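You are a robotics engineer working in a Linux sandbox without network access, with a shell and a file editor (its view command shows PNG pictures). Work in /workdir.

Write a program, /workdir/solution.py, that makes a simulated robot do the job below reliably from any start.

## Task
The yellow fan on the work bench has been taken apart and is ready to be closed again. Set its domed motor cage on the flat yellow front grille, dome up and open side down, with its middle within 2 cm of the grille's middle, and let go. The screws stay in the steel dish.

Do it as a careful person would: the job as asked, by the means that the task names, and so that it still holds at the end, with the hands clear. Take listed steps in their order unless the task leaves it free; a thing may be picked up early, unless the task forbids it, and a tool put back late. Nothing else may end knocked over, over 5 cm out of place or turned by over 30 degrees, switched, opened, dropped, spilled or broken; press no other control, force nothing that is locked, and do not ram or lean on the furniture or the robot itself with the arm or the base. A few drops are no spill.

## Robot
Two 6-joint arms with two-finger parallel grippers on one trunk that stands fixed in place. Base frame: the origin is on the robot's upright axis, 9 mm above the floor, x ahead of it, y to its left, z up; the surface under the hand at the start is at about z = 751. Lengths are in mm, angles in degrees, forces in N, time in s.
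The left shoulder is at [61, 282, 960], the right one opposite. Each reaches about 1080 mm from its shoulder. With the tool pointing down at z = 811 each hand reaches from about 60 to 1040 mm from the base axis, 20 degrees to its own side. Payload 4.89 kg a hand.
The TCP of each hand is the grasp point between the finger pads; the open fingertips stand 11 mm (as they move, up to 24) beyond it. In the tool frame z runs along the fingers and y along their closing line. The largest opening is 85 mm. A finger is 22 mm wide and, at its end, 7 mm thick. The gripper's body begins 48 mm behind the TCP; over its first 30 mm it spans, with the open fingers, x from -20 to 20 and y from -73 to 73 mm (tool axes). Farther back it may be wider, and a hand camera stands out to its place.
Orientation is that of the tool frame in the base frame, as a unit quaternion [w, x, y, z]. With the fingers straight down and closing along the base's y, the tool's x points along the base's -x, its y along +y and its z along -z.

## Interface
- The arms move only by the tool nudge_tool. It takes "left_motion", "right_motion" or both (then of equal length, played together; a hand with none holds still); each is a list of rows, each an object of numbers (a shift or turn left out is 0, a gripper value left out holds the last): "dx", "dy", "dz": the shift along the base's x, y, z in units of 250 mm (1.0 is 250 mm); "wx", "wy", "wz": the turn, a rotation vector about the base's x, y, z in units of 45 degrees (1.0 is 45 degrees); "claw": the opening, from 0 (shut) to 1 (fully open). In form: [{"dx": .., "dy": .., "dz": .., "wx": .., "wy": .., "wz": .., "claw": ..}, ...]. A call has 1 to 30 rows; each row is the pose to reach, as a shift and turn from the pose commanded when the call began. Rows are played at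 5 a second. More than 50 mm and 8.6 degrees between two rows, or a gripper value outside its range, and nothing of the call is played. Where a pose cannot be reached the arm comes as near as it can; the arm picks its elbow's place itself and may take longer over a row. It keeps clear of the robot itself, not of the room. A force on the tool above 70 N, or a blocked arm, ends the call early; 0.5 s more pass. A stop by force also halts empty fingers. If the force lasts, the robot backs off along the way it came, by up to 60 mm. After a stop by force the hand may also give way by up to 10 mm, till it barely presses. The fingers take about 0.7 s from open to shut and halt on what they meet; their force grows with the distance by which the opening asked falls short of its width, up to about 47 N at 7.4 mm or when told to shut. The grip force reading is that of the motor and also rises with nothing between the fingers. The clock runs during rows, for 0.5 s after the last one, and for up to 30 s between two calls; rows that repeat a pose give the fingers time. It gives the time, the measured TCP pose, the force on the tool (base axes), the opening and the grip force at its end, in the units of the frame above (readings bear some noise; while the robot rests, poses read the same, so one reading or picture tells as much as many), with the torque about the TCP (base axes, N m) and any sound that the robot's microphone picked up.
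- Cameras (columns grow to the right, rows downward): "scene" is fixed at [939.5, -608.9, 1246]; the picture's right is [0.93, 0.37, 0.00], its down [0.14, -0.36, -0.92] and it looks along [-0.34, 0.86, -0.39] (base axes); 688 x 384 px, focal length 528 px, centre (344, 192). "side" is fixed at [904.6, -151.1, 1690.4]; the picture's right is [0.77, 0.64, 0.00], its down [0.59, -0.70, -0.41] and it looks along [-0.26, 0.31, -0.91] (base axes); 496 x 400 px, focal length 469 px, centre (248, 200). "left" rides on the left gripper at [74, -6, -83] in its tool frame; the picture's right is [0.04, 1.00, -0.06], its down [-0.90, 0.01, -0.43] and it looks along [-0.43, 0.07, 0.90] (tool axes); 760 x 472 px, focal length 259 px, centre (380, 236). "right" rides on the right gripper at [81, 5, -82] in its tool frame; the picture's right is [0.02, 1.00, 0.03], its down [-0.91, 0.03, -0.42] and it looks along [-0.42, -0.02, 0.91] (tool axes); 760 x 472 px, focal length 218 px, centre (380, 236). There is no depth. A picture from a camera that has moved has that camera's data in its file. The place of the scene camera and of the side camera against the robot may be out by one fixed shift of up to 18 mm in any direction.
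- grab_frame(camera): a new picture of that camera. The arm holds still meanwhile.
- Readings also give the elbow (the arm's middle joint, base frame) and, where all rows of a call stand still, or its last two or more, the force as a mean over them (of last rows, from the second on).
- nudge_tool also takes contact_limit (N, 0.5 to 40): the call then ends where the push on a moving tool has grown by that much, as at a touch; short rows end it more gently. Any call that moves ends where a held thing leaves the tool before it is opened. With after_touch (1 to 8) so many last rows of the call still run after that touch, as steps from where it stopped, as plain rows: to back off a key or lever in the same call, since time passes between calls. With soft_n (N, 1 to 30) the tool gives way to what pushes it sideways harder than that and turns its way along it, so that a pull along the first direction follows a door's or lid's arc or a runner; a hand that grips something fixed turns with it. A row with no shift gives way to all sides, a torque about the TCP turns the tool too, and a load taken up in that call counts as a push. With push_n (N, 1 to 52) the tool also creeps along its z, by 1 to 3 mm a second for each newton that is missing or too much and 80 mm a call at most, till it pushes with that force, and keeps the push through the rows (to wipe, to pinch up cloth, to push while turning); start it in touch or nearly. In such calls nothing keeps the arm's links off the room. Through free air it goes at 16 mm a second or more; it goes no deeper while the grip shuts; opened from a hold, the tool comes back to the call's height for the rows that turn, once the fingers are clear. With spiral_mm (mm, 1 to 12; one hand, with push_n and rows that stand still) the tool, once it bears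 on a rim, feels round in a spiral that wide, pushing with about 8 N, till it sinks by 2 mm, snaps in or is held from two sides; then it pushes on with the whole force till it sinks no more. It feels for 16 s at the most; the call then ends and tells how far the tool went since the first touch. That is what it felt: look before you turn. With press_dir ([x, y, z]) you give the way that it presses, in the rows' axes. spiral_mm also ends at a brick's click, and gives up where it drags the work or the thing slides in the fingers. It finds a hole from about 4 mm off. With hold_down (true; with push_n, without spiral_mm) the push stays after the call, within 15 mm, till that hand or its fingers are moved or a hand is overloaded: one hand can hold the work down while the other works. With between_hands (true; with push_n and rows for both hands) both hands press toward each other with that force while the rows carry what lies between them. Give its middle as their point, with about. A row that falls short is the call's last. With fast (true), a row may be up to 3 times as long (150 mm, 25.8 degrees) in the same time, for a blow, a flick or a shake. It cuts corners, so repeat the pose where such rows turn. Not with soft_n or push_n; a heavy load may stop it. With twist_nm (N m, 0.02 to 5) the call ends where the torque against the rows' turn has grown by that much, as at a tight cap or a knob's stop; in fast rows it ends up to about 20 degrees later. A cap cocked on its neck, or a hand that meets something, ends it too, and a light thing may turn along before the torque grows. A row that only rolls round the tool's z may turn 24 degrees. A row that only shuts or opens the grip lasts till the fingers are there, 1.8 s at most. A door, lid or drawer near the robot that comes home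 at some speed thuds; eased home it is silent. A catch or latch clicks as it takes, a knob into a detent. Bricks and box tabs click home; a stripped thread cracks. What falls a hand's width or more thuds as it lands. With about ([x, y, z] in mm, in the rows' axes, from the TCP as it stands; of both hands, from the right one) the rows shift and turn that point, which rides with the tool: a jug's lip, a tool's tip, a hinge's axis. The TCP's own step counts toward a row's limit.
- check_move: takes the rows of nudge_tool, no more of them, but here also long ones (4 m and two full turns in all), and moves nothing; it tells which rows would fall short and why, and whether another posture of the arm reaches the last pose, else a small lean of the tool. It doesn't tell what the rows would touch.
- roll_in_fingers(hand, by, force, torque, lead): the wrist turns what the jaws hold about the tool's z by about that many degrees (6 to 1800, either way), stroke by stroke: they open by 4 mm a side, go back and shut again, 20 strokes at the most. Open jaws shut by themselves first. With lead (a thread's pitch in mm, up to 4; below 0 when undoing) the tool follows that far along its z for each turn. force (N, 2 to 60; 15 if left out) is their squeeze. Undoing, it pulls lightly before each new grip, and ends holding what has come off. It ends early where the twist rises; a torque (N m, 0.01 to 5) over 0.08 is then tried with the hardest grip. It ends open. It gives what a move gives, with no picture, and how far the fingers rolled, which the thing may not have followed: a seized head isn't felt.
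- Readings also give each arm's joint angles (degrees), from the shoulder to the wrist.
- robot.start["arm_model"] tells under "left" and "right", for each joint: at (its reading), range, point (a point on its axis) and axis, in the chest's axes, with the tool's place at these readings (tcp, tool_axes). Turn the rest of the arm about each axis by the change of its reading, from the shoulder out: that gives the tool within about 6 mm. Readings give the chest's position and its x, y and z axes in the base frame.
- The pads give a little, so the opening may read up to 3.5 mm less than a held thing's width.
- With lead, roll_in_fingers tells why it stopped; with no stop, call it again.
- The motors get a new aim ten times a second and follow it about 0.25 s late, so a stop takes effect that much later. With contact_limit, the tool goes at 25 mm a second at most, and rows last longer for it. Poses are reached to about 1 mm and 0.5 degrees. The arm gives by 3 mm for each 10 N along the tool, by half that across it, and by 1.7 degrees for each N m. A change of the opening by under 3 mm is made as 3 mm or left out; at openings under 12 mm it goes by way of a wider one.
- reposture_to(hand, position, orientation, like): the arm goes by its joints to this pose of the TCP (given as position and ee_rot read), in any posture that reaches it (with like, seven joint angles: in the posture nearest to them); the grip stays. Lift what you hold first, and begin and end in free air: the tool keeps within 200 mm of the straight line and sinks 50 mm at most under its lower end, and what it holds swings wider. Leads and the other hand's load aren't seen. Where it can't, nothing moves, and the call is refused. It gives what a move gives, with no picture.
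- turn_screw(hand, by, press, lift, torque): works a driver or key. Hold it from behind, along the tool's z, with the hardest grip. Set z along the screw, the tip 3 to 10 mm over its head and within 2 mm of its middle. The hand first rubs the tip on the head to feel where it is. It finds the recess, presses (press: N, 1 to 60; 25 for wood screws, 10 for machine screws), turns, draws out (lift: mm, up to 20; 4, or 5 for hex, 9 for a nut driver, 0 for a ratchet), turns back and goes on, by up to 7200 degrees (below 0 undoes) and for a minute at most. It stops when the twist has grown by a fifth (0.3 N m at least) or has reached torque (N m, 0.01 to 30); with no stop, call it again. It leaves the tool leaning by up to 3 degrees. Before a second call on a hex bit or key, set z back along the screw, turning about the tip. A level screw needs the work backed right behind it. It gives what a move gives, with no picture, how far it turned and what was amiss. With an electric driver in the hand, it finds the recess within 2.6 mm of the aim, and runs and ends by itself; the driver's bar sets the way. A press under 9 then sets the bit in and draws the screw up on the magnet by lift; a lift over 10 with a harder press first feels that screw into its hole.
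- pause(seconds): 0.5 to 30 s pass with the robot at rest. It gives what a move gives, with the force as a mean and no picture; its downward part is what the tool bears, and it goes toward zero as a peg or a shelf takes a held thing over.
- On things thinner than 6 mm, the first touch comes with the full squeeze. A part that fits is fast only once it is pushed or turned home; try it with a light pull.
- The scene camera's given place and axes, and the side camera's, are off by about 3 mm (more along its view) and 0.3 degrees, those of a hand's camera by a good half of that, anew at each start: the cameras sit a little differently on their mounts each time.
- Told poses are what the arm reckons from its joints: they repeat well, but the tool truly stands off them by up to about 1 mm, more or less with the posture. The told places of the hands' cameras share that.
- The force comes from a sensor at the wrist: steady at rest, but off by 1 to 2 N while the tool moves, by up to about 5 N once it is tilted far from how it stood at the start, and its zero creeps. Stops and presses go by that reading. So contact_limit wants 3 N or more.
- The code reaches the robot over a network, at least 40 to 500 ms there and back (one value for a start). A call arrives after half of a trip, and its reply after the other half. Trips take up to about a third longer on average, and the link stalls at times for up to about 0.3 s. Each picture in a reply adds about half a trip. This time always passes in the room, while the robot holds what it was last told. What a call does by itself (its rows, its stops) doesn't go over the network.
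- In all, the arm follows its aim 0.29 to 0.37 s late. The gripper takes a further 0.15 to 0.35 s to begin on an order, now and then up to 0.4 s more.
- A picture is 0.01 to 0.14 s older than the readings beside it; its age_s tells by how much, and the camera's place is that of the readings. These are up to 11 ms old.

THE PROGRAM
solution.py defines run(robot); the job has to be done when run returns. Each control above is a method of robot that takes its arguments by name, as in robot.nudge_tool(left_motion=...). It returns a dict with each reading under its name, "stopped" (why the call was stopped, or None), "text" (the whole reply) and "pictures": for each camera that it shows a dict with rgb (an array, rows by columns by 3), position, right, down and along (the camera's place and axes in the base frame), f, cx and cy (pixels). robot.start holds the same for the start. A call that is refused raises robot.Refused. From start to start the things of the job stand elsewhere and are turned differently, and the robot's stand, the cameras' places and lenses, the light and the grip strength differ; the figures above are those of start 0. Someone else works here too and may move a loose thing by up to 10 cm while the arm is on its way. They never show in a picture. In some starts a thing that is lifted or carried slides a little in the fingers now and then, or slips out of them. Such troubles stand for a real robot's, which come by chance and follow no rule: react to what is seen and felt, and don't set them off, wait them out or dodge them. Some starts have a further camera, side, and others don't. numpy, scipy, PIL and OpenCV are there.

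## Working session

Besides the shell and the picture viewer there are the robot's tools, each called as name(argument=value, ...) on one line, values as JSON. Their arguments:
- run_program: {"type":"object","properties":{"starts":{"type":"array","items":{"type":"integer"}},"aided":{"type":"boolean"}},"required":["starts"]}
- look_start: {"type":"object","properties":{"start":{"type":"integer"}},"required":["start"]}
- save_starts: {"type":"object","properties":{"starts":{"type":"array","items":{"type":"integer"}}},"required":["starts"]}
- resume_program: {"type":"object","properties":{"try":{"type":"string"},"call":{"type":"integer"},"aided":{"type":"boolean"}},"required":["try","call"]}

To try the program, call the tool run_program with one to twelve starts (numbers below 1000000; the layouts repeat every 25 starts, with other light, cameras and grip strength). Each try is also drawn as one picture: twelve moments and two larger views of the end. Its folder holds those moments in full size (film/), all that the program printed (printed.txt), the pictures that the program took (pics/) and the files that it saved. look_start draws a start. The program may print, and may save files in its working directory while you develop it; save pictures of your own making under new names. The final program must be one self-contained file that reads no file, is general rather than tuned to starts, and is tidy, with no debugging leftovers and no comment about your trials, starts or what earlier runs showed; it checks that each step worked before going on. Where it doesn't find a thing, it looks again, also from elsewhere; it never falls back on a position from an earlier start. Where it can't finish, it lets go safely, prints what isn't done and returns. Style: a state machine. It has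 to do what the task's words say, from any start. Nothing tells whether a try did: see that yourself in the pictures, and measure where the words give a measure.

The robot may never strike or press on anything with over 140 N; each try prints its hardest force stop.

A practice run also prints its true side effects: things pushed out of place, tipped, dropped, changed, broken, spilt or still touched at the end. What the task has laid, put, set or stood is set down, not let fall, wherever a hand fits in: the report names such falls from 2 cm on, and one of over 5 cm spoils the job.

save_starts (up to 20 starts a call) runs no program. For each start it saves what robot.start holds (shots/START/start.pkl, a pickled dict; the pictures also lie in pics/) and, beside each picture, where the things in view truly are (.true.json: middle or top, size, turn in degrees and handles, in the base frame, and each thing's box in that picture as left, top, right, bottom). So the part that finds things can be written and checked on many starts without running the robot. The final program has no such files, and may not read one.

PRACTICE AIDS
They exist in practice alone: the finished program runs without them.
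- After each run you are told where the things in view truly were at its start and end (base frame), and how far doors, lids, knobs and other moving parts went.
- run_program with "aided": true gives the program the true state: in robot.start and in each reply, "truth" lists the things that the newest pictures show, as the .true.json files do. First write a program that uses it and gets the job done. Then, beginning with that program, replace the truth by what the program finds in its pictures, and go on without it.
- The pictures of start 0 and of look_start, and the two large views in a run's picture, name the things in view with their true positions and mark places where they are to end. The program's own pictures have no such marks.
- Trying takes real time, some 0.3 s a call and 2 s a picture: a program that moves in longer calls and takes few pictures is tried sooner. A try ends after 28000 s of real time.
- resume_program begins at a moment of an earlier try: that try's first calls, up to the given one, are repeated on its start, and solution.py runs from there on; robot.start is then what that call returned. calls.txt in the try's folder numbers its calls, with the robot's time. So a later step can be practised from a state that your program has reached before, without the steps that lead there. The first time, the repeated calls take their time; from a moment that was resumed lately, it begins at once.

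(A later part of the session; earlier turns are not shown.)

```bash
cd /workdir && sed -n 400,900p dev/sol.py; cat dev/t_start.py dev/data.py dev/mont.py
```

```text
                continue
            others = {other: pose for other, pose in poses.items() if other != name}
            found = self.search(views, name, others, bench_z)
            if found.support[name] > support:
                poses[name], support = found.poses[name], found.support[name]
            if support < self.SURE - 0.15:
                poses.pop(name, None)
        if not poses:
            return Estimate({}, {}, {})
        final = self.fit(views, poses, list(poses), self.FINE[2:])
        seen = {name: pose for name, pose in final.poses.items() if final.support[name] > self.SURE}
        return final._replace(poses=seen)


def cord_side(view, cage, shift):
    """Which way (+1, -1 along the cage's y) the cord leaves the stand; 0 if straight or unseen."""
    along_leg = np.arange(76, 99.0)
    track = np.vstack([box(along_leg, [-40], [106.5]), box([PLATE_X], np.arange(-50, 51.0), [117]),
                       box(along_leg, [40], [106.5])])
    uv = view.pixels(apply(cage, track), shift)[None]
    grey = np.clip(0.4 - view.read(view.yellow, uv, 1), 0, 1) * (view.read(view.hidden, uv, 1) == 0)
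    if grey.sum() < 0.3:
        return 0
    crossing = np.average(track[:, 1], weights=grey[0])
    return int(np.sign(crossing)) if abs(crossing) > 3 else 0


# ------------------------------------------------------------------------------------ planning

Posture = namedtuple("Posture", "slack pan roll skeleton")
Plan = namedtuple("Plan", "cost hand side grip turn goal on_grille")


class Arm:
    """An arm with its elbow up and its wrist ahead: what it reaches and where its links lie."""

    def __init__(self, model, chest):
        points, axes = np.array(model["point"]) + chest, np.array(model["axis"])
        across = axes[1]
        self.base = np.r_[points[0, :2], points[1, 2]]
        self.upper = np.linalg.norm(np.cross(points[3] - points[1], across))
        self.fore = np.linalg.norm(np.cross(points[4] - points[3], across))
        self.offset = (points[6] - points[0]) @ across
        self.wrist = abs((points[6] - points[5]) @ axes[5])
        self.tool = abs((np.array(model["tcp"]) + chest - points[5]) @ axes[6])

    def postures(self, tools):
        """For each pose: reach to spare, pan and roll angles, and points along the links."""
        tools = np.reshape(tools, (-1, 4, 4))
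        tcp, x_axis, z_axis = tools[:, :3, 3], tools[:, :3, 0], tools[:, :3, 2]
        hand = tcp - self.tool * z_axis
        away = hand - self.base
        radius = np.maximum(np.hypot(away[:, 0], away[:, 1]), abs(self.offset) + 1)
        pan = np.arctan2(away[:, 1], away[:, 0]) - np.arcsin(self.offset / radius)
        ahead = np.c_[np.cos(pan), np.sin(pan), 0 * pan]
        across = np.c_[-np.sin(pan), np.cos(pan), 0 * pan]
        link = np.cross(z_axis, across)
        link /= np.linalg.norm(link, axis=1, keepdims=True)
        wrist = hand - self.wrist * link
        out, up = ((wrist - self.base) * ahead).sum(1), wrist[:, 2] - self.base[2]
        span = np.hypot(out, up)
        bend = (self.upper ** 2 + span ** 2 - self.fore ** 2) / (2 * self.upper * span)
        rise = (np.arctan2(up, out) + np.arccos(np.clip(bend, -1, 1)))[:, None]
        elbow = self.base + self.upper * (np.cos(rise) * ahead + np.sin(rise) * [0, 0, 1])
        roll = np.arctan2((np.cross(link, x_axis) * z_axis).sum(1), -(link * x_axis).sum(1))
        joints = np.stack([self.base + self.offset * across, elbow + self.offset * across, elbow,
                           wrist - self.offset * across, wrist, hand, tcp], 1)
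        skeleton = np.concatenate([joints[:, :-1] * (1 - t) + joints[:, 1:] * t
                                   for t in np.linspace(0, 1, 5)], 1)
        return Posture(self.upper + self.fore - span, np.degrees(pan), np.degrees(roll), skeleton)

    def slack(self, path):
        """Least reach to spare along a path; below 0 too where the wrist would have to wind up."""
        posture = self.postures(path)
        roll = np.unwrap(posture.roll, period=360)
        return posture.slack.min() if abs(roll).max() <= ROLL_LIMIT else -1.0

    def route(self, a, b):
        """Straight way between two poses that rolls the wrist within its range."""
        ends = []
        for tool in (a, b):
            posture, lean = self.postures(tool), lean_to(tool[:3, 2])
            rough = posture.pan[0] + posture.roll[0]
            yaw = yaw_of(rot(-lean) @ tool[:3, :3] @ DOWN)
            ends.append(np.r_[tool[:3, 3], lean, rough + wrap(yaw - rough)])
        change = ends[1] - ends[0]
        turn = np.linalg.norm(change[3:6]) + abs(change[6])
        way = ends[0] + eased(max(np.linalg.norm(change[:3]) / 42, turn / 7.8))[:, None] * change
        return [frame(rot(at[3:6]) @ rot([0, 0, at[6]]) @ DOWN, at[:3]) for at in way]

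    def rest_pose(self):
        return frame(DOWN, self.base + [330, 0.25 * self.base[1], 150])


def pinch(side, lean, flip):
    """Tool pose in the cage's frame that pinches the plate between a leg and the cord's outlet."""
    sin, cos = np.sin(np.radians(lean)), np.cos(np.radians(lean))
    z_axis = np.array([0, -side * sin, -cos])
    x_axis = flip * np.array([0, side * cos, -sin])
    return frame(np.c_[x_axis, np.cross(z_axis, x_axis), z_axis],
                 [PLATE_X, side * (14 if lean < 5 else 15), PINCH_Z])


def hover(cage, grip):
    """Tool pose on the way into the pinch at which the fingertips are still over the whole cage."""
    tool = cage @ grip
    top = max(apply(cage, solid)[:, 2].max() for solids in PARTS["cage"].solids.values()
              for solid in solids)
    return backed(tool, FINGERTIP + (top + 22 - tool[2, 3]) / max(-tool[2, 2], 0.5))


def lifted(cage, bench_z):
    """The cage level and high enough to be carried."""
    lowest = apply(cage, circle(70, 0, count=12))[:, 2].min()
    return upright([*cage[:2, 3], max(bench_z + CARRY_Z, lowest + 15)], yaw_of(cage))


def carry_path(start, turn, goal):
    """Poses of the lifted cage: it turns on the spot, then goes straight to the goal."""
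    path = [start @ upright((0, 0, 0), turn * t) for t in np.linspace(0, 1, int(abs(turn) / 15) + 2)]
    return path + [blend(path[-1], goal, t) for t in (0.33, 0.67, 1)]


def transfers(arms, cage, sides, goals, bench_z, on_grille):
    """All ways, cheapest first, in which one hand takes the cage to one of the (cost, pose) goals."""
    start, plans = lifted(cage, bench_z), []
    ways = []
    for cost, goal in goals:
        short = wrap(yaw_of(goal) - yaw_of(start))
        over = raised(goal, bench_z + CARRY_Z - goal[2, 3])
        for turn in (short, short - np.copysign(360, short)):
            if abs(turn) <= 250:
                ways.append((cost, goal, turn, np.array([cage, *carry_path(start, turn, over)])))
    for hand, side, lean, flip in product(arms, sides, (0, 10, 20, 30), (1, -1)):
        grip = pinch(side, lean, flip)
        entry = hover(cage, grip)
        if arms[hand].slack([entry, cage @ grip]) < 6:
            continue
        for cost, goal, turn, path in ways:
            slack = arms[hand].slack([entry, *(path @ grip), backed(goal @ grip, BACK_OFF)])
            if slack >= 6:
                cost += abs(turn) / 120 + abs(lean - 18) / 20 + (1 - flip) / 4
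                cost += max(0, 40 - slack) / 15
                plans.append(Plan(cost, hand, side, grip, turn, goal, on_grille))
    return sorted(plans, key=lambda plan: plan.cost)


def seats(grille, trail):
    """Goals on the grille with the plate toward the trailing cord, best with tabs on the lobes."""
    yaws = trail + wrap(4 * (yaw_of(grille) - trail)) / 4 + np.arange(-120, 121, 10)
    return [((abs(yaw - trail) / 45) ** 2 + 2 * (abs(wrap(4 * (yaw - yaw_of(grille)))) > 1),
             upright(grille[:3, 3] + [0, 0, SEAT_Z], yaw)) for yaw in yaws if abs(yaw - trail) <= 75]


def plan_move(arms, cage, grille, sides, trail):
    """Plan to seat the cage, or else to stand it where a second grip can; None if there is none."""
    bench_z, goals = grille[2, 3], seats(grille, trail)
    direct = transfers(arms, cage, sides, goals, bench_z, True)
    if direct:
        return direct[0]
    away = (cage - grille)[:3, 3] * [1, 1, 0]
    distance = np.linalg.norm(away)
    stops = [(abs(turn) / 60, upright(grille[:3, 3] + away / max(distance, 1) * spacing, trail + turn))
             for spacing in (max(distance, 250), max(distance - 80, 250), 250)
             for turn in (0, -30, 30, -60, 60)]
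    tried = []
    for plan in transfers(arms, cage, sides, stops, bench_z, False):
        if not any(plan.goal is goal for goal in tried):
            tried.append(plan.goal)
            if all(transfers(arms, plan.goal, [side], goals, bench_z, True) for side in sides):
                return plan
    return None


def viewpoints(arm, target, mount, lowest):
    """Tool poses, best first, whose camera sees the target clear of the fingers."""
    toward_arm = heading(arm.base - target)
    options = []
    for distance, slant, side in product((260, 320, 400, 500, 620), (0, 14, 28, 42, 54),
                                         (0, -30, 30, -60, 60, -85, 85)):
        if slant or not side:
            look = rot([0, 0, toward_arm + side]) @ rot([0, slant, 0]) @ [0, 0, -1]
            rotation = rot(lean_to(look)) @ rot([0, 0, toward_arm + 180]) @ DOWN
            tool = frame(rotation, target - distance * look - rotation @ mount)
            if tool[2, 3] >= lowest and arm.slack(tool) > 15:
                options.append((distance / 100 + slant / 18 + abs(side) / 150, tool))
    return [tool for _, tool in sorted(options, key=lambda option: option[0])]


# ------------------------------------------------------------------------------------ the robot

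class Body:
    """Moves the hands and takes the pictures."""

    def __init__(self, robot):
        self.robot, self.reading = robot, robot.start
        chest = np.array(self.reading["chest position"], float)
        self.arms = {hand: Arm(self.reading["arm_model"][hand], chest) for hand in HANDS}
        self.aims = {hand: self.tool(hand) for hand in HANDS}
        self.cameras = list(self.reading["pictures"])
        self.mounts = {hand: apply(np.linalg.inv(self.tool(hand)),
                                   self.reading["pictures"][hand]["position"]) for hand in HANDS}

    def tool(self, hand):
        w, x, y, z = self.reading[hand + "_ee_rot"]
        return frame(Rotation.from_quat([x, y, z, w]).as_matrix(), self.reading[hand + "_position"])

    def opening(self, hand):
        return self.reading[hand + "_grip_width"]

    def lift_force(self, hand):
        """Upward force on the tool at rest."""
        self.reading = self.robot.pause(seconds=0.5)
        return self.reading[hand + "_wrist_force"][2]

    def follow(self, hand, path, opening=None, **options):
        """Play a path of tool poses; True if the hand came to its end."""
        for first in range(0, len(path), 22):
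            aim, part = self.aims[hand], path[first:first + 22]
            rows = []
            for pose in part:
                values = np.r_[(pose - aim)[:3, 3] / 250, rotvec(pose[:3, :3] @ aim[:3, :3].T) / 45]
                rows.append(dict(zip(("dx", "dy", "dz", "wx", "wy", "wz"), values.tolist())))
                if opening is not None:
                    rows[-1]["claw"] = opening / JAWS
            self.reading = self.robot.nudge_tool(**{hand + "_motion": rows}, **options)
            arrived = not self.reading["stopped"] and close_to(self.tool(hand), part[-1], 3.5, 2)
            self.aims[hand] = part[-1] if arrived else self.tool(hand)
            if not arrived:
                return False
        return True

    def move(self, hand, goal, step, **options):
        return self.follow(hand, line(self.aims[hand], goal, step), **options)

    def feel(self, hand, goal, step, limit):
        """Go slowly toward the goal; True if nothing was touched on the way."""
        aim = self.aims[hand]
        count = max(1, int(np.ceil(gap(aim, goal)[0] / step)), int(np.ceil(gap(aim, goal)[1] / 4)))
        path = [blend(aim, goal, (index + 1) / count) for index in range(count)]
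        return self.follow(hand, path, contact_limit=limit)

    def set_jaws(self, hand, opening):
        self.follow(hand, [self.aims[hand]], opening)

    def is_clear(self, hand, path):
        """Whether the arm keeps away from the other one along the path."""
        other = other_hand(hand)
        still = self.arms[other].postures(self.tool(other)).skeleton[0]
        links = self.arms[hand].postures([self.aims[hand], *path]).skeleton
        gaps = np.linalg.norm(links[:, :, None] - still, axis=-1).min((1, 2))
        return gaps.min() >= min(ARM_GAP, gaps[0] - 1)

    def make_room(self, hand, path):
        """Send the other hand to its rest if it is in the way of this one's path."""
        if not self.is_clear(hand, path):
            self.rest(other_hand(hand))

    def rest(self, hand):
        arm = self.arms[hand]
        return self.follow(hand, arm.route(self.aims[hand], arm.rest_pose()), JAWS)

    def watch(self, hand, target, lowest):
        """Bring a hand's camera to the best free viewpoint for the target."""
        arm = self.arms[hand]
        for tool in viewpoints(arm, target, self.mounts[hand], lowest):
            if close_to(tool, self.aims[hand], 15, 4):
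                return True
            path = arm.route(self.aims[hand], tool)
            if self.is_clear(hand, path):
                return self.follow(hand, path, JAWS)
        return False

    def views(self, pictures=None):
        """Views of these pictures, or of new ones from all cameras."""
        solids = []
        for hand in HANDS:
            solids += hand_solids(self.tool(hand), self.opening(hand))
            links = self.arms[hand].postures(self.tool(hand)).skeleton[0]
            solids += [point + box(*[(-48, 48)] * 3) for point in links.reshape(5, 6, 3)[:, 2:5]
                       .reshape(-1, 3)]
        if pictures is None:
            pictures = {camera: self.robot.grab_frame(camera=camera)["pictures"][camera]
                        for camera in self.cameras}
        return [View(camera, picture, solids) for camera, picture in pictures.items()]


def other_hand(hand):
    return HANDS[1 - HANDS.index(hand)]


# ---------------------------------------------------------------------------- the state machine

class Job:
    """Each state is a method that does one step, checks it and returns the next state."""

    MAX_VISITS = {"search": 8, "inspect": 14, "approach": 24, "pinch": 9, "align": 16}

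    def __init__(self, robot):
        self.body, self.eyes = Body(robot), Eyes()
        self.poses = {}             # where the parts were seen last
        self.views, self.estimate = [], None
        self.bench_z = BENCH_Z
        self.trail = None           # heading from the grille to where the cord comes from
        self.plan = None
        self.grip = None            # tool pose in the cage's frame while the fingers are at the plate
        self.empty_force = 0.0
        self.bad_side = None
        self.blocked_seats = 0
        self.visits = {}
        self.trouble = "the cage is not on the grille"

    def run(self):
        state = self.survey
        while state is not None:
            name = state.__name__
            self.visits[name] = self.visits.get(name, 0) + 1
            print("state:", name)
            if self.visits[name] > self.MAX_VISITS.get(name, 99):
                state = self.give_up
                continue
            try:
                state = state()
            except self.body.robot.Refused as refusal:
                self.report(f"a call was refused ({refusal})")
                state = None if name == "give_up" else self.give_up

    # Helpers

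    def report(self, trouble):
        self.trouble = trouble
        print("  trouble:", trouble)

    def look(self, pictures=None):
        """Update the parts' poses from new pictures; gives the names of those that were seen."""
        self.views = self.body.views(pictures)
        self.estimate = self.eyes.locate(self.views, self.poses, self.bench_z)
        self.poses.update(self.estimate.poses)
        if "grille" in self.estimate.poses:
            self.bench_z = self.poses["grille"][2, 3]
        return set(self.estimate.poses)

    def look_at_load(self):
        """Look, and take from that how the cage now sits in the fingers."""
        self.poses["cage"] = self.held_cage()
        seen = self.look()
        if "cage" in seen:
            self.grip = np.linalg.inv(self.poses["cage"]) @ self.body.tool(self.plan.hand)
        return seen

    def held_cage(self):
        return self.body.tool(self.plan.hand) @ np.linalg.inv(self.grip)

    def holds_plate(self):
        return self.body.opening(self.plan.hand) >= PLATE_WIDTHS[0]

    def safe_height(self):
        """Lowest TCP height at which a hand may pass over the cage."""
        return (self.poses["cage"][2, 3] if "cage" in self.poses else self.bench_z) + 205

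    def watch(self, hand, name):
        middle = apply(self.poses[name], [45, 0, 90] if name == "cage" else [0, 0, 40])
        return self.body.watch(hand, middle, self.safe_height())

    def seating(self):
        """Distance between the parts' axes, height over the seat, and tilt of the cage."""
        offset = apply(self.poses["cage"], [0, 0, 20]) - self.poses["grille"][:3, 3]
        return np.hypot(*offset[:2]), offset[2] - 20 - SEAT_Z, tilt_of(self.poses["cage"])

    def goal(self):
        """The planned goal, following the grille if that is where it is."""
        if not self.plan.on_grille:
            return self.plan.goal
        grille = self.poses["grille"]
        skew = wrap(4 * (yaw_of(grille) - yaw_of(self.plan.goal))) / 4
        return upright(grille[:3, 3] + [0, 0, SEAT_Z], yaw_of(self.plan.goal) + skew * (abs(skew) < 4))

    def over_goal(self):
        goal = self.goal()
        return raised(goal, self.bench_z + CARRY_Z - goal[2, 3])

    def carry_along(self, cage_path):
        """Take the held cage along these poses; True if it came there, still held."""
        tools = [pose @ self.grip for pose in cage_path]
        self.body.make_room(self.plan.hand, tools)
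        aim = self.body.aims[self.plan.hand]
        if not close_to(aim, tools[0], 25, 6):
            tools = line(aim, tools[0], 15) + tools[1:]
        return self.body.follow(self.plan.hand, tools) and self.holds_plate()

    def carry_failed(self):
        if self.holds_plate():
            self.report("the arm could not carry the cage as planned")
            return self.put_down
        self.report("the cage left the fingers")
        return self.release

    # States

    def survey(self):
        """Find both parts in the pictures of the start."""
        seen = self.look(self.body.robot.start["pictures"])
        return self.inspect if seen == set(PARTS) else self.search

    def search(self):
        """Look over the bench from other places."""
        self.report("the cage or the grille is not to be seen")
        spots = ((780, 120), (650, 380), (900, 0), (650, -120))
        x, y = spots[(self.visits["search"] - 1) % len(spots)]
        for hand, sideways in zip(HANDS, (120, -220)):
            self.body.watch(hand, np.array([x, y + sideways, self.bench_z]), self.bench_z + 340)
        return self.inspect if self.look() == set(PARTS) else self.search

    def inspect(self):
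        """See both parts from close by, and decide whether anything is left to do."""
        cage = self.poses["cage"]
        spans = {name: [np.linalg.norm((self.poses[name][:3, 3] - self.body.arms[hand].base)[:2])
                        for hand in HANDS] for name in PARTS}
        first = int(spans["cage"][1] + spans["grille"][0] / 2 < spans["cage"][0] + spans["grille"][1] / 2)
        near, far = HANDS[first], HANDS[1 - first]
        self.body.make_room(near, [frame(DOWN, cage[:3, 3] + [60, 0, 250])])
        self.watch(near, "cage")
        self.watch(far, "grille")
        if self.look() != set(PARTS):
            return self.search
        if not close_to(cage, self.poses["cage"], 40, 180):
            return self.inspect
        self.eyes.calibrate(self.estimate)
        offset, height, tilt = self.seating()
        print(f"  cage: {offset:.1f} mm from the grille's axis, {height:+.1f} mm over the seat, "
              f"tilted {tilt:.1f} degrees")
        if offset < 7 and abs(height) < 6 and tilt < 4:
            return self.finish
        self.trouble = "the cage is not seated on the grille"
        return self.choose

    def choose(self):
        """Pick the hand, the pinch and the heading that the cage is to end with."""
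        cage, grille = self.poses["cage"], self.poses["grille"]
        if tilt_of(cage) > 35:
            self.report("the cage has fallen over")
            return self.give_up
        if self.trail is None:
            self.trail = heading((cage - grille)[:3, 3])
        view = min((view for view in self.views if view.camera in HANDS),
                   key=lambda view: np.linalg.norm((view.eye - cage[:3, 3])[:2]))
        taken = self.bad_side or cord_side(view, cage, self.estimate.shifts[view.camera])
        for sides in ([side for side in (1, -1) if side != taken], (1, -1)):
            self.plan = plan_move(self.body.arms, cage, grille, sides, self.trail)
            if self.plan:
                return self.approach
        self.report("no hand reaches both the cage's plate and the grille")
        return self.give_up

    def approach(self):
        """Bring the fingers over the plate, and see that the cage is still there."""
        hand, cage = self.plan.hand, self.poses["cage"]
        path = self.body.arms[hand].route(self.body.aims[hand], hover(cage, self.plan.grip))
        self.body.make_room(hand, path)
        if not self.body.follow(hand, path, ENTRY_OPENING):
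            self.report("the hand did not get over the plate")
            return self.inspect
        grille = self.poses["grille"]
        seen = self.look()
        if ("cage" not in seen or not close_to(cage, self.poses["cage"], 12, 8)
                or not close_to(grille, self.poses["grille"], 15, 180)):
            self.report("a part is no longer where it was")
            return self.inspect
        return self.pinch

    def pinch(self):
        """Slide the fingers down either side of the plate and shut them."""
        hand, cage = self.plan.hand, self.poses["cage"]
        self.grip = self.plan.grip
        self.body.move(hand, hover(cage, self.grip), 10)
        self.empty_force = self.body.lift_force(hand)
        if not self.body.feel(hand, cage @ self.grip, 4, 6):
            self.report("the fingers met something on their way to the plate")
            self.bad_side = self.plan.side if self.bad_side is None else None
            return self.release
        self.body.set_jaws(hand, 0)
        self.body.lift_force(hand)
        if not PLATE_WIDTHS[0] <= self.body.opening(hand) <= PLATE_WIDTHS[1]:
            self.report(f"the jaws stand at {self.body.opening(hand)} mm, which is not the plate")
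            return self.release
        return self.lift

    def lift(self):
        """Raise the cage, and check that it came along."""
        cage = self.held_cage()
        if not self.carry_along(line(cage, lifted(cage, self.bench_z), 10, 2.5)):
            return self.carry_failed()
        weight = self.empty_force - self.body.lift_force(self.plan.hand)
        if "cage" not in self.look_at_load() or weight < 2:
            self.report("the cage is not hanging in the fingers")
            return self.put_down if self.holds_plate() else self.release
        return self.turn

    def turn(self):
        """Turn the cage on the spot until the cord will trail behind it."""
        cage = self.held_cage()
import sys,time
sys.path.insert(0,'dev')
import sol
from sol import *
from data import start,poses
class R: pass
def err(P,T,sym=360):
    d=(P-T)[:3,3]; return f'{d[0]:5.1f} {d[1]:5.1f} {d[2]:5.1f} yaw {wrap((yaw_of(P)-yaw_of(T))*360/sym)*sym/360:5.1f} tilt {tilt_of(P):4.1f}'
if __name__=='__main__':
  for s in range(20):
    st,T=start(s);C,G=poses(T);r=R();r.start=st
    b=Body(r);pics=dict(st['pictures'])
    for k in sys.argv[1:]: pics.pop(k)
    t=time.process_time();e=Eyes().locate(b.views(pics),{},BENCH_Z)
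    print(s,{k:round(float(v),2) for k,v in e.support.items()},'| C',err(e.poses['cage'],C) if 'cage' in e.poses else None,'| G',err(e.poses['grille'],G,90) if 'grille' in e.poses else None,round(time.process_time()-t,1),flush=True)
import pickle, json, glob, numpy as np
from base import Rz
def start(s):
    st=pickle.load(open(f'/workdir/shots/{s}/start.pkl','rb')); T={}
    for f in glob.glob(f'/workdir/shots/{s}/pics/*.true.json'):
        for x in json.load(open(f))['things']: T[x['name']]=x
    return st,T
def poses(T):
    from scipy.spatial.transform import Rotation as Rot
    C=np.eye(4);G=np.eye(4)
    if 'desk fan' in T:
        G[:3,:3]=Rz(T['desk fan']['yaw']);G[:3,3]=np.array(T['desk fan']['centre'])-[0,0,16]
    else: G=None
    if 'desk fan impeller' in T and 'desk fan motor cage' in T:
        a=np.array(T['desk fan impeller']['axis'],float);a/=np.linalg.norm(a)
        v=np.cross([0,0,1],a); s=np.linalg.norm(v)
        tilt=Rot.from_rotvec(v/s*np.arctan2(s,a[2])).as_matrix() if s>1e-6 else np.eye(3)
        C[:3,:3]=tilt@Rz(T['desk fan motor cage']['yaw']-90);C[:3,3]=np.array(T['desk fan impeller']['pivot'])-19*a
    else: C=None
    return C,G
import sys, cv2, numpy as np, os
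def mont(paths, out, cols, scale=1.0, labels=None):
    ims=[cv2.imread(p) if isinstance(p,str) else p for p in paths]
    ims=[cv2.resize(i,None,fx=scale,fy=scale,interpolation=cv2.INTER_AREA if scale<1 else cv2.INTER_CUBIC) if i is not None else np.zeros((10,10,3),np.uint8) for i in ims]
    H=max(i.shape[0] for i in ims);W=max(i.shape[1] for i in ims)
    rows=(len(ims)+cols-1)//cols
    M=np.zeros((rows*H,cols*W,3),np.uint8)
    for k,i in enumerate(ims):
        r,c=divmod(k,cols);M[r*H:r*H+i.shape[0],c*W:c*W+i.shape[1]]=i
        if labels: cv2.putText(M,str(labels[k]),(c*W+5,r*H+20),0,0.7,(0,0,255),2)
    cv2.imwrite(out,M)
if __name__=='__main__':
    for c in ['scene','side','left','right']:
        mont([f'shots/{s}/pics/000_{c}.png' for s in range(20)],f'dev/m_{c}.png',4,0.65,list(range(20)))
```

```bash
cd /workdir && sed -n 895,1000p dev/sol.py; cat dev/o1.txt dev/o2.txt; cat dev/base.py; cat solution.py
```

```text
            return self.put_down if self.holds_plate() else self.release
        return self.turn

    def turn(self):
        """Turn the cage on the spot until the cord will trail behind it."""
        cage = self.held_cage()
        start = upright([*cage[:2, 3], self.bench_z + CARRY_Z], yaw_of(cage))
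        turn = self.plan.turn + wrap(yaw_of(self.goal()) - yaw_of(start) - self.plan.turn)
        if not self.carry_along([start @ upright((0, 0, 0), turn * t) for t in eased(abs(turn) / 7)]):
            return self.carry_failed()
        return self.carry

    def carry(self):
        """Take the cage up to the grille's edge, see how it hangs, then take it over the goal."""
        cage, over = self.held_cage(), self.over_goal()
        distance = gap(cage, over)[0]
        if distance > 215:
            if not self.carry_along(line(cage, blend(cage, over, 1 - 200 / distance), 25)):
                return self.carry_failed()
        self.look_at_load()
        if not self.holds_plate():
            return self.carry_failed()
        cage, over = self.held_cage(), self.over_goal()
        level = upright([*cage[:2, 3], over[2, 3]], yaw_of(cage))
        if self.body.arms[self.plan.hand].slack([level @ self.grip, over @ self.grip]) < 1:
            self.report("the grille is out of reach with this grip")
            return self.put_down
        if not self.carry_along(line(cage, level, 8) + line(level, over, 22)):
            return self.carry_failed()
        return self.align if self.plan.on_grille else self.put_down

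    def align(self):
        """Bring the cage level and centred over the grille as both are seen now."""
        self.watch(other_hand(self.plan.hand), "grille")
        seen = self.look_at_load()
        if not self.holds_plate():
            return self.carry_failed()
        if seen != set(PARTS):
            self.report("the cage and the grille are not both to be seen")
            return self.put_down
        cage, over = self.held_cage(), self.over_goal()
        if np.linalg.norm((cage - over)[:2, 3]) < 2 and close_to(cage, over, 8, 1.5):
            return self.lower
        if not self.carry_along(line(cage, over, 10, 2.5)):
            return self.carry_failed()
        return self.align

    def lower(self):
        """Lower the cage until the grille bears it."""
        hand, goal = self.plan.hand, self.goal()
        self.body.feel(hand, raised(goal, -10) @ self.grip, 1.6, 5)
        if not self.holds_plate():
            return self.carry_failed()
        borne = self.body.lift_force(hand) - self.empty_force > -2.5
        height = self.held_cage()[2, 3] - goal[2, 3]
        print(f"  stopped {height:+.1f} mm over the seat")
        if borne and (height < 4.5 or self.blocked_seats >= 2):
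            return self.release
        self.blocked_seats += 1
        self.report("the cage did not come to rest in its seat")
        cage = self.held_cage()
        if not self.carry_along(line(cage, raised(cage, self.over_goal()[2, 3] - cage[2, 3]), 8)):
            return self.carry_failed()
        return self.align

    def put_down(self):
        """Lower the cage where it is until something bears it."""
        hand, cage = self.plan.hand, self.held_cage()
        self.body.feel(hand, upright([*cage[:2, 3], self.bench_z - 10], yaw_of(cage)) @ self.grip, 2.5, 5)
        return self.release

    def release(self):
        """Open the fingers and draw them off the plate the way they came."""
        hand = self.plan.hand
        self.poses["cage"] = self.held_cage() if self.holds_cage() else self.poses["cage"]
        self.body.set_jaws(hand, ENTRY_OPENING)
        self.body.move(hand, backed(self.body.aims[hand], BACK_OFF), 14)
        self.grip = None
        return self.inspect

    def holds_cage(self):
        return self.grip is not None and PLATE_WIDTHS[0] <= self.body.opening(self.plan.hand) < 16

    def finish(self):
        print("Done: the motor cage is seated on the grille and the hands are clear.")

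    def give_up(self):
        """Set down whatever is held, take the hand away and say what is left."""
        if self.holds_cage():
            self.put_down()
        if self.grip is not None:
            self.release()
        print("Not done: the motor cage is not known to be seated on the grille;", self.trouble)


def run(robot):
    Job(robot).run()
0 {'cage': 0.92, 'grille': 0.94} | C   0.6  -2.1   0.0 yaw   0.3 tilt  0.2 | G  -0.8  -3.1   3.2 yaw  -0.3 tilt  0.1 1.0
1 {'grille': 0.93} | C None | G  -3.0   0.2   0.7 yaw  -0.5 tilt  0.0 1.9
2 {'cage': 0.85, 'grille': 0.96} | C   1.1   0.3  -0.7 yaw  -0.5 tilt  0.1 | G   2.0   0.5  -0.7 yaw  -0.0 tilt  0.1 1.4
3 {'cage': 0.84, 'grille': 0.93} | C  -1.0  -0.2   1.3 yaw   0.1 tilt  0.2 | G  -1.6  -0.4   0.5 yaw  -0.2 tilt  0.1 0.9
4 {'cage': 0.85, 'grille': 0.91} | C  -3.6   1.5   1.6 yaw  -0.3 tilt  0.3 | G  -2.7   1.8   0.7 yaw   0.2 tilt  0.1 1.5
5 {'cage': 0.89, 'grille': 0.94} | C   0.6   0.2   1.5 yaw  -0.1 tilt  0.1 | G  -0.6  -0.6   1.9 yaw  -0.1 tilt  0.1 1.4
6 {'cage': 0.85, 'grille': 0.77} | C   0.1  -2.2   0.6 yaw   0.0 tilt  0.4 | G  -1.1  -2.4   1.4 yaw   0.3 tilt  0.1 1.4
7 {'cage': 0.09, 'grille': 0.74} | C None | G  -1.8  -0.2   0.3 yaw   0.3 tilt  0.0 2.1
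8 {'cage': 0.92, 'grille': 0.95} | C  -0.4  -1.4   1.5 yaw  -0.5 tilt  0.3 | G  -1.2  -2.3   1.4 yaw   0.3 tilt  0.0 0.8
9 {'cage': 0.79, 'grille': 0.74} | C   0.8   1.5   0.2 yaw   0.4 tilt  0.2 | G  -2.4   0.9   1.8 yaw  -0.0 tilt  0.0 2.0
10 {'cage': 0.77, 'grille': 0.73} | C  -1.3   0.1   3.6 yaw   0.3 tilt  0.1 | G  -3.6  -0.3   4.5 yaw   0.6 tilt  0.0 0.9
11 {'cage': 0.88, 'grille': 0.94} | C   0.3  -1.5   1.1 yaw  -0.4 tilt  0.2 | G  -0.2  -1.5   0.4 yaw   0.2 tilt  0.0 1.4
12 {'cage': 0.88, 'grille': 0.89} | C   0.9  -0.6   0.8 yaw  -0.3 tilt  0.1 | G   1.4   0.4   0.6 yaw   0.0 tilt  0.0 1.4
13 {'cage': 0.92, 'grille': 0.95} | C  -2.2  -0.3   5.1 yaw   0.4 tilt  0.1 | G  -5.6  -1.8   6.7 yaw   0.0 tilt  0.0 1.4
14 {'cage': 0.91, 'grille': 0.96} | C  -0.6  -1.2   1.4 yaw   0.3 tilt  0.3 | G  -2.3  -2.0   2.5 yaw  -0.5 tilt  0.0 1.9
15 {'grille': 0.75} | C None | G   2.4  -1.1  -3.8 yaw   0.4 tilt  0.1 2.0
16 {'cage': 0.87, 'grille': 0.95} | C   1.2   0.3   1.8 yaw  -0.4 tilt  0.3 | G  -2.1  -0.0   5.4 yaw  -0.1 tilt  0.0 0.9
17 {'cage': 0.92, 'grille': 0.93} | C  -0.6   0.9   1.9 yaw  -0.1 tilt  0.1 | G  -0.9   0.0   2.3 yaw   0.1 tilt  0.0 1.5
18 {'cage': 0.81, 'grille': 0.84} | C   1.9  -0.3   0.0 yaw   0.7 tilt  0.2 | G  -1.6   0.9   1.6 yaw   0.4 tilt  0.0 1.4
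19 {'cage': 0.9, 'grille': 0.93} | C   0.6  -0.1   0.3 yaw   0.1 tilt  0.1 | G   0.8  -1.3   0.9 yaw   0.3 tilt  0.1 1.5
0 {'cage': 0.92, 'grille': 0.91} | C   0.8  -2.1  -0.2 yaw   0.3 tilt  0.2 | G  -0.7  -1.8   2.8 yaw   0.1 tilt  0.1 0.7
1 {'grille': 0.86} | C None | G  -2.4   0.2  -0.4 yaw  -0.6 tilt  0.0 1.4
2 {'cage': 0.82, 'grille': 0.95} | C   1.1  -0.3  -1.4 yaw  -0.6 tilt  0.4 | G   3.7   1.3  -1.6 yaw  -0.1 tilt  0.1 1.0
3 {'cage': 0.86, 'grille': 0.92} | C  -0.8  -0.4   1.0 yaw   0.1 tilt  0.1 | G  -1.1  -0.0  -0.1 yaw  -0.1 tilt  0.1 0.7
4 {'cage': 0.84, 'grille': 0.89} | C  -3.5   1.3   1.3 yaw  -0.3 tilt  0.3 | G  -1.7   2.5  -0.3 yaw   0.2 tilt  0.1 1.1
5 {'cage': 0.86, 'grille': 0.91} | C   0.6   0.2   1.4 yaw  -0.1 tilt  0.1 | G  -0.0  -0.5   1.5 yaw  -0.1 tilt  0.2 1.1
6 {'cage': 0.92, 'grille': 0.96} | C   0.2  -2.2   0.4 yaw   0.0 tilt  0.4 | G  -0.8  -2.5   1.2 yaw   0.2 tilt  0.2 1.1
7 {'grille': 0.89} | C None | G  -0.4   1.2  -1.0 yaw   0.5 tilt  0.0 1.7
8 {'cage': 0.94, 'grille': 0.95} | C  -0.5  -1.1   1.4 yaw  -0.5 tilt  0.3 | G  -2.1  -2.0   2.7 yaw   0.4 tilt  0.0 0.7
9 {'cage': 0.86, 'grille': 0.87} | C   0.7   1.3   0.1 yaw   0.4 tilt  0.2 | G  -1.4   1.5   0.6 yaw  -0.0 tilt  0.0 0.7
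10 {'cage': 0.68, 'grille': 0.54} | C  -1.2   0.3   3.3 yaw   0.3 tilt  0.1 | G None 0.6
11 {'cage': 0.85, 'grille': 0.91} | C   0.3  -1.4   1.1 yaw  -0.4 tilt  0.2 | G  -0.6  -1.4   0.6 yaw   0.3 tilt  0.0 1.5
12 {'cage': 0.88, 'grille': 0.9} | C   1.2  -0.7   0.5 yaw  -0.2 tilt  0.1 | G   2.5   0.9  -0.2 yaw   0.0 tilt  0.1 1.1
13 {'cage': 0.93, 'grille': 0.89} | C  -2.0  -0.6   4.7 yaw   0.4 tilt  0.1 | G  -3.6  -1.4   5.0 yaw   0.1 tilt  0.0 1.1
14 {'cage': 0.93, 'grille': 0.92} | C  -0.4  -1.2   1.1 yaw   0.4 tilt  0.3 | G  -1.6  -1.5   1.8 yaw  -0.4 tilt  0.0 1.5
15 {'cage': 0.9, 'grille': 0.94} | C   1.7  -1.6  -3.1 yaw   0.2 tilt  0.2 | G   2.2  -0.7  -4.0 yaw   0.4 tilt  0.1 1.5
16 {'cage': 0.85, 'grille': 0.88} | C   1.3   0.3   1.7 yaw  -0.4 tilt  0.3 | G  -0.6   0.5   4.2 yaw  -0.2 tilt  0.0 1.0
17 {'cage': 0.92, 'grille': 0.91} | C  -0.8   1.0   2.0 yaw  -0.0 tilt  0.1 | G  -1.0   0.3   2.2 yaw   0.1 tilt  0.0 1.5
18 {'cage': 0.81, 'grille': 0.8} | C   1.9  -0.6  -0.2 yaw   0.7 tilt  0.2 | G  -1.4   1.3   1.4 yaw   0.5 tilt  0.0 0.6
19 {'cage': 0.9, 'grille': 0.9} | C   0.8  -0.2   0.0 yaw   0.1 tilt  0.1 | G   1.6  -0.6   0.2 yaw   0.5 tilt  0.0 1.0
import numpy as np, pickle, cv2
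from scipy.spatial.transform import Rotation as Rot

DOWN = np.array([[-1., 0, 0], [0, 1, 0], [0, 0, -1]])
def Rz(d): return Rot.from_euler('z', d, degrees=True).as_matrix()
def Rv(v): return Rot.from_rotvec(np.radians(np.asarray(v, float))).as_matrix()
def quat2R(q): return Rot.from_quat([q[1], q[2], q[3], q[0]]).as_matrix()

class Bot:
    def __init__(s, robot):
        s.r = robot; s.last = robot.start; s.log = []
    def pose(s, h): return np.array(s.last[h + '_position'], float), quat2R(s.last[h + '_ee_rot'])
    def rows(s, h, p, R, step=40., turn=7.5, claw=None):
        p0, R0 = s.pose(h)
        d = np.asarray(p, float) - p0
        w = np.degrees(Rot.from_matrix(R @ R0.T).as_rotvec())
        n = int(max(1, np.ceil(np.linalg.norm(d) / step), np.ceil(np.linalg.norm(w) / turn)))
        out = []
        for i in range(1, min(n, 30) + 1):
            a = i / n
            row = dict(zip(('dx', 'dy', 'dz', 'wx', 'wy', 'wz'), map(float, np.r_[d * a / 250, w * a / 45])))
            if claw is not None: row['claw'] = claw
            out.append(row)
        return out, n <= 30
    def move(s, h, p, R, step=40., turn=7.5, claw=None, **kw):
        while True:
            rows, done = s.rows(h, p, R, step, turn, claw)
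            s.last = s.r.nudge_tool(**{h + '_motion': rows}, **kw)
            if done or s.last['stopped']: break
        s.show(h)
        return s.last
    def grip(s, h, claw, n=1):
        s.last = s.r.nudge_tool(**{h + '_motion': [{'claw': claw}] * n})
        s.show(h)
    def show(s, h):
        L = s.last
        print(h, L['clock'], L[h + '_position'], np.round(Rot.from_matrix(quat2R(L[h + '_ee_rot']) @ DOWN.T).as_rotvec(degrees=True), 1), 'F', L[h + '_wrist_force'], 'T', L[h + '_torque'], 'w', L[h + '_grip_width'], L[h + '_gripper_force'], L[h + '_joint angles'], L['stopped'], list(L.get('pictures', {})))
    def snap(s, cam):
        r = s.r.grab_frame(camera=cam)
        s.log.append(dict(cam=cam, pic=r['pictures'][cam], truth=r.get('truth'), read={k: v for k, v in s.last.items() if k not in ('pictures', 'truth')}))
        return r
    def save(s): pickle.dump(s.log, open('log.pkl', 'wb'))
    def camera_pose(s, h, eye, target, up):
        """tool pose that puts the hand camera at eye looking at target; up: rough direction of the picture's up"""
        pic = s.r.start['pictures'][h]
        p0, R0 = np.array(s.r.start[h + '_position']), quat2R(s.r.start[h + '_ee_rot'])
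        C = R0.T @ np.array([pic['right'], pic['down'], pic['along']]).T
        c = R0.T @ (pic['position'] - p0)
        a = np.asarray(target, float) - eye; a /= np.linalg.norm(a)
        r = np.cross(-np.asarray(up, float), a); r /= np.linalg.norm(r)
        W = np.array([r, np.cross(a, r), a]).T
        R = Rot.from_matrix(W @ C.T).as_matrix()
        return eye - R @ c, R
import numpy as np, pickle, cv2
from scipy.spatial.transform import Rotation as Rot

DOWN = np.array([[-1., 0, 0], [0, 1, 0], [0, 0, -1]])
def Rz(d): return Rot.from_euler('z', d, degrees=True).as_matrix()
def Rv(v): return Rot.from_rotvec(np.radians(np.asarray(v, float))).as_matrix()
def quat2R(q): return Rot.from_quat([q[1], q[2], q[3], q[0]]).as_matrix()

class Bot:
    def __init__(s, robot):
        s.r = robot; s.last = robot.start; s.log = []
    def pose(s, h): return np.array(s.last[h + '_position'], float), quat2R(s.last[h + '_ee_rot'])
    def rows(s, h, p, R, step=40., turn=7.5, claw=None):
        p0, R0 = s.pose(h)
        d = np.asarray(p, float) - p0
        w = np.degrees(Rot.from_matrix(R @ R0.T).as_rotvec())
        n = int(max(1, np.ceil(np.linalg.norm(d) / step), np.ceil(np.linalg.norm(w) / turn)))
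        out = []
        for i in range(1, min(n, 30) + 1):
            a = i / n
            row = dict(zip(('dx', 'dy', 'dz', 'wx', 'wy', 'wz'), map(float, np.r_[d * a / 250, w * a / 45])))
            if claw is not None: row['claw'] = claw
            out.append(row)
        return out, n <= 30
    def move(s, h, p, R, step=40., turn=7.5, claw=None, **kw):
        while True:
            rows, done = s.rows(h, p, R, step, turn, claw)
            s.last = s.r.nudge_tool(**{h + '_motion': rows}, **kw)
            if done or s.last['stopped']: break
        s.show(h)
        return s.last
    def grip(s, h, claw, n=1):
        s.last = s.r.nudge_tool(**{h + '_motion': [{'claw': claw}] * n})
        s.show(h)
    def show(s, h):
        L = s.last
        print(h, L['clock'], L[h + '_position'], np.round(Rot.from_matrix(quat2R(L[h + '_ee_rot']) @ DOWN.T).as_rotvec(degrees=True), 1), 'F', L[h + '_wrist_force'], 'T', L[h + '_torque'], 'w', L[h + '_grip_width'], L[h + '_gripper_force'], L[h + '_joint angles'], L['stopped'], list(L.get('pictures', {})))
    def snap(s, cam):
        r = s.r.grab_frame(camera=cam)
        s.log.append(dict(cam=cam, pic=r['pictures'][cam], truth=r.get('truth'), read={k: v for k, v in s.last.items() if k not in ('pictures', 'truth')}))
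        return r
    def save(s): pickle.dump(s.log, open('log.pkl', 'wb'))
    def camera_pose(s, h, eye, target, up):
        """tool pose that puts the hand camera at eye looking at target; up: rough direction of the picture's up"""
        pic = s.r.start['pictures'][h]
        p0, R0 = np.array(s.r.start[h + '_position']), quat2R(s.r.start[h + '_ee_rot'])
        C = R0.T @ np.array([pic['right'], pic['down'], pic['along']]).T
        c = R0.T @ (pic['position'] - p0)
        a = np.asarray(target, float) - eye; a /= np.linalg.norm(a)
        r = np.cross(-np.asarray(up, float), a); r /= np.linalg.norm(r)
        W = np.array([r, np.cross(a, r), a]).T
        R = Rot.from_matrix(W @ C.T).as_matrix()
        return eye - R @ c, R

def run(robot):
    b = Bot(robot)
    def truth(r):
        T = {t['name']: t for t in r['truth']}
        for k in ('desk fan motor cage', 'desk fan impeller', 'desk fan'):
            if k in T: print('   ', {a: v for a, v in T[k].items() if a not in ('box', 'size', 'moves', 'shut_open')})
        return T
    T = truth(robot.start)
    c = np.array(T['desk fan impeller']['pivot']) - [0, 0, 19]; g = np.array(T['desk fan']['centre']) - [0, 0, 16]
    C = Rz(T['desk fan motor cage']['yaw'] - 90); G = Rz(T['desk fan']['yaw'])
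    h = 'left'
    b.move('right', [480, -420, 1100], Rz(30) @ DOWN)
    a = np.radians(20)
    z = np.array([0, np.sin(a), -np.cos(a)]); x = np.array([0, -np.cos(a), -np.sin(a)])
    H = np.array([x, np.cross(z, x), z]).T; p = np.array([104, -15, 108.])
    b.move(h, c + C @ (p - 110 * z), C @ H); b.snap(h)
    b.move(h, c + C @ (p - 60 * z), C @ H, claw=20 / 85); b.grip(h, 20 / 85); b.snap(h); b.snap('scene')
    b.move(h, c + C @ p, C @ H, step=10, contact_limit=6); b.snap(h); truth(b.snap('scene'))
    b.grip(h, 0); b.grip(h, 0, 3); b.snap(h); truth(b.snap('scene'))
    b.last = robot.pause(seconds=0.5); b.show(h)
    b.move(h, c + C @ p + [0, 0, 20], C @ H, step=8); truth(b.snap('scene'))
    b.move(h, c + C @ p + [0, 0, 50], C @ H, step=8); b.snap(h); truth(b.snap('scene'))
    b.last = robot.pause(seconds=2); b.show(h); truth(b.snap('scene'))
    b.move(h, g + G @ p + [0, 0, 50], G @ H, step=20); b.snap(h); truth(b.snap('scene'))
    b.last = robot.pause(seconds=1); b.show(h)
    for dz in (36, 30, 26, 23, 20, 18):
        b.move(h, g + G @ p + [0, 0, dz], G @ H, step=4, contact_limit=10)
        b.last = robot.pause(seconds=0.5); b.show(h); truth(b.snap('scene'))
    b.grip(h, 20 / 85); truth(b.snap('scene'))
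    b.move(h, g + G @ (p - 70 * z) + [0, 0, 20], G @ H, step=10); b.snap(h); truth(b.snap('scene'))
    b.move(h, g + [-120, 0, 260], DOWN, claw=1); b.snap(h); truth(b.snap('scene'))
    b.save()
```

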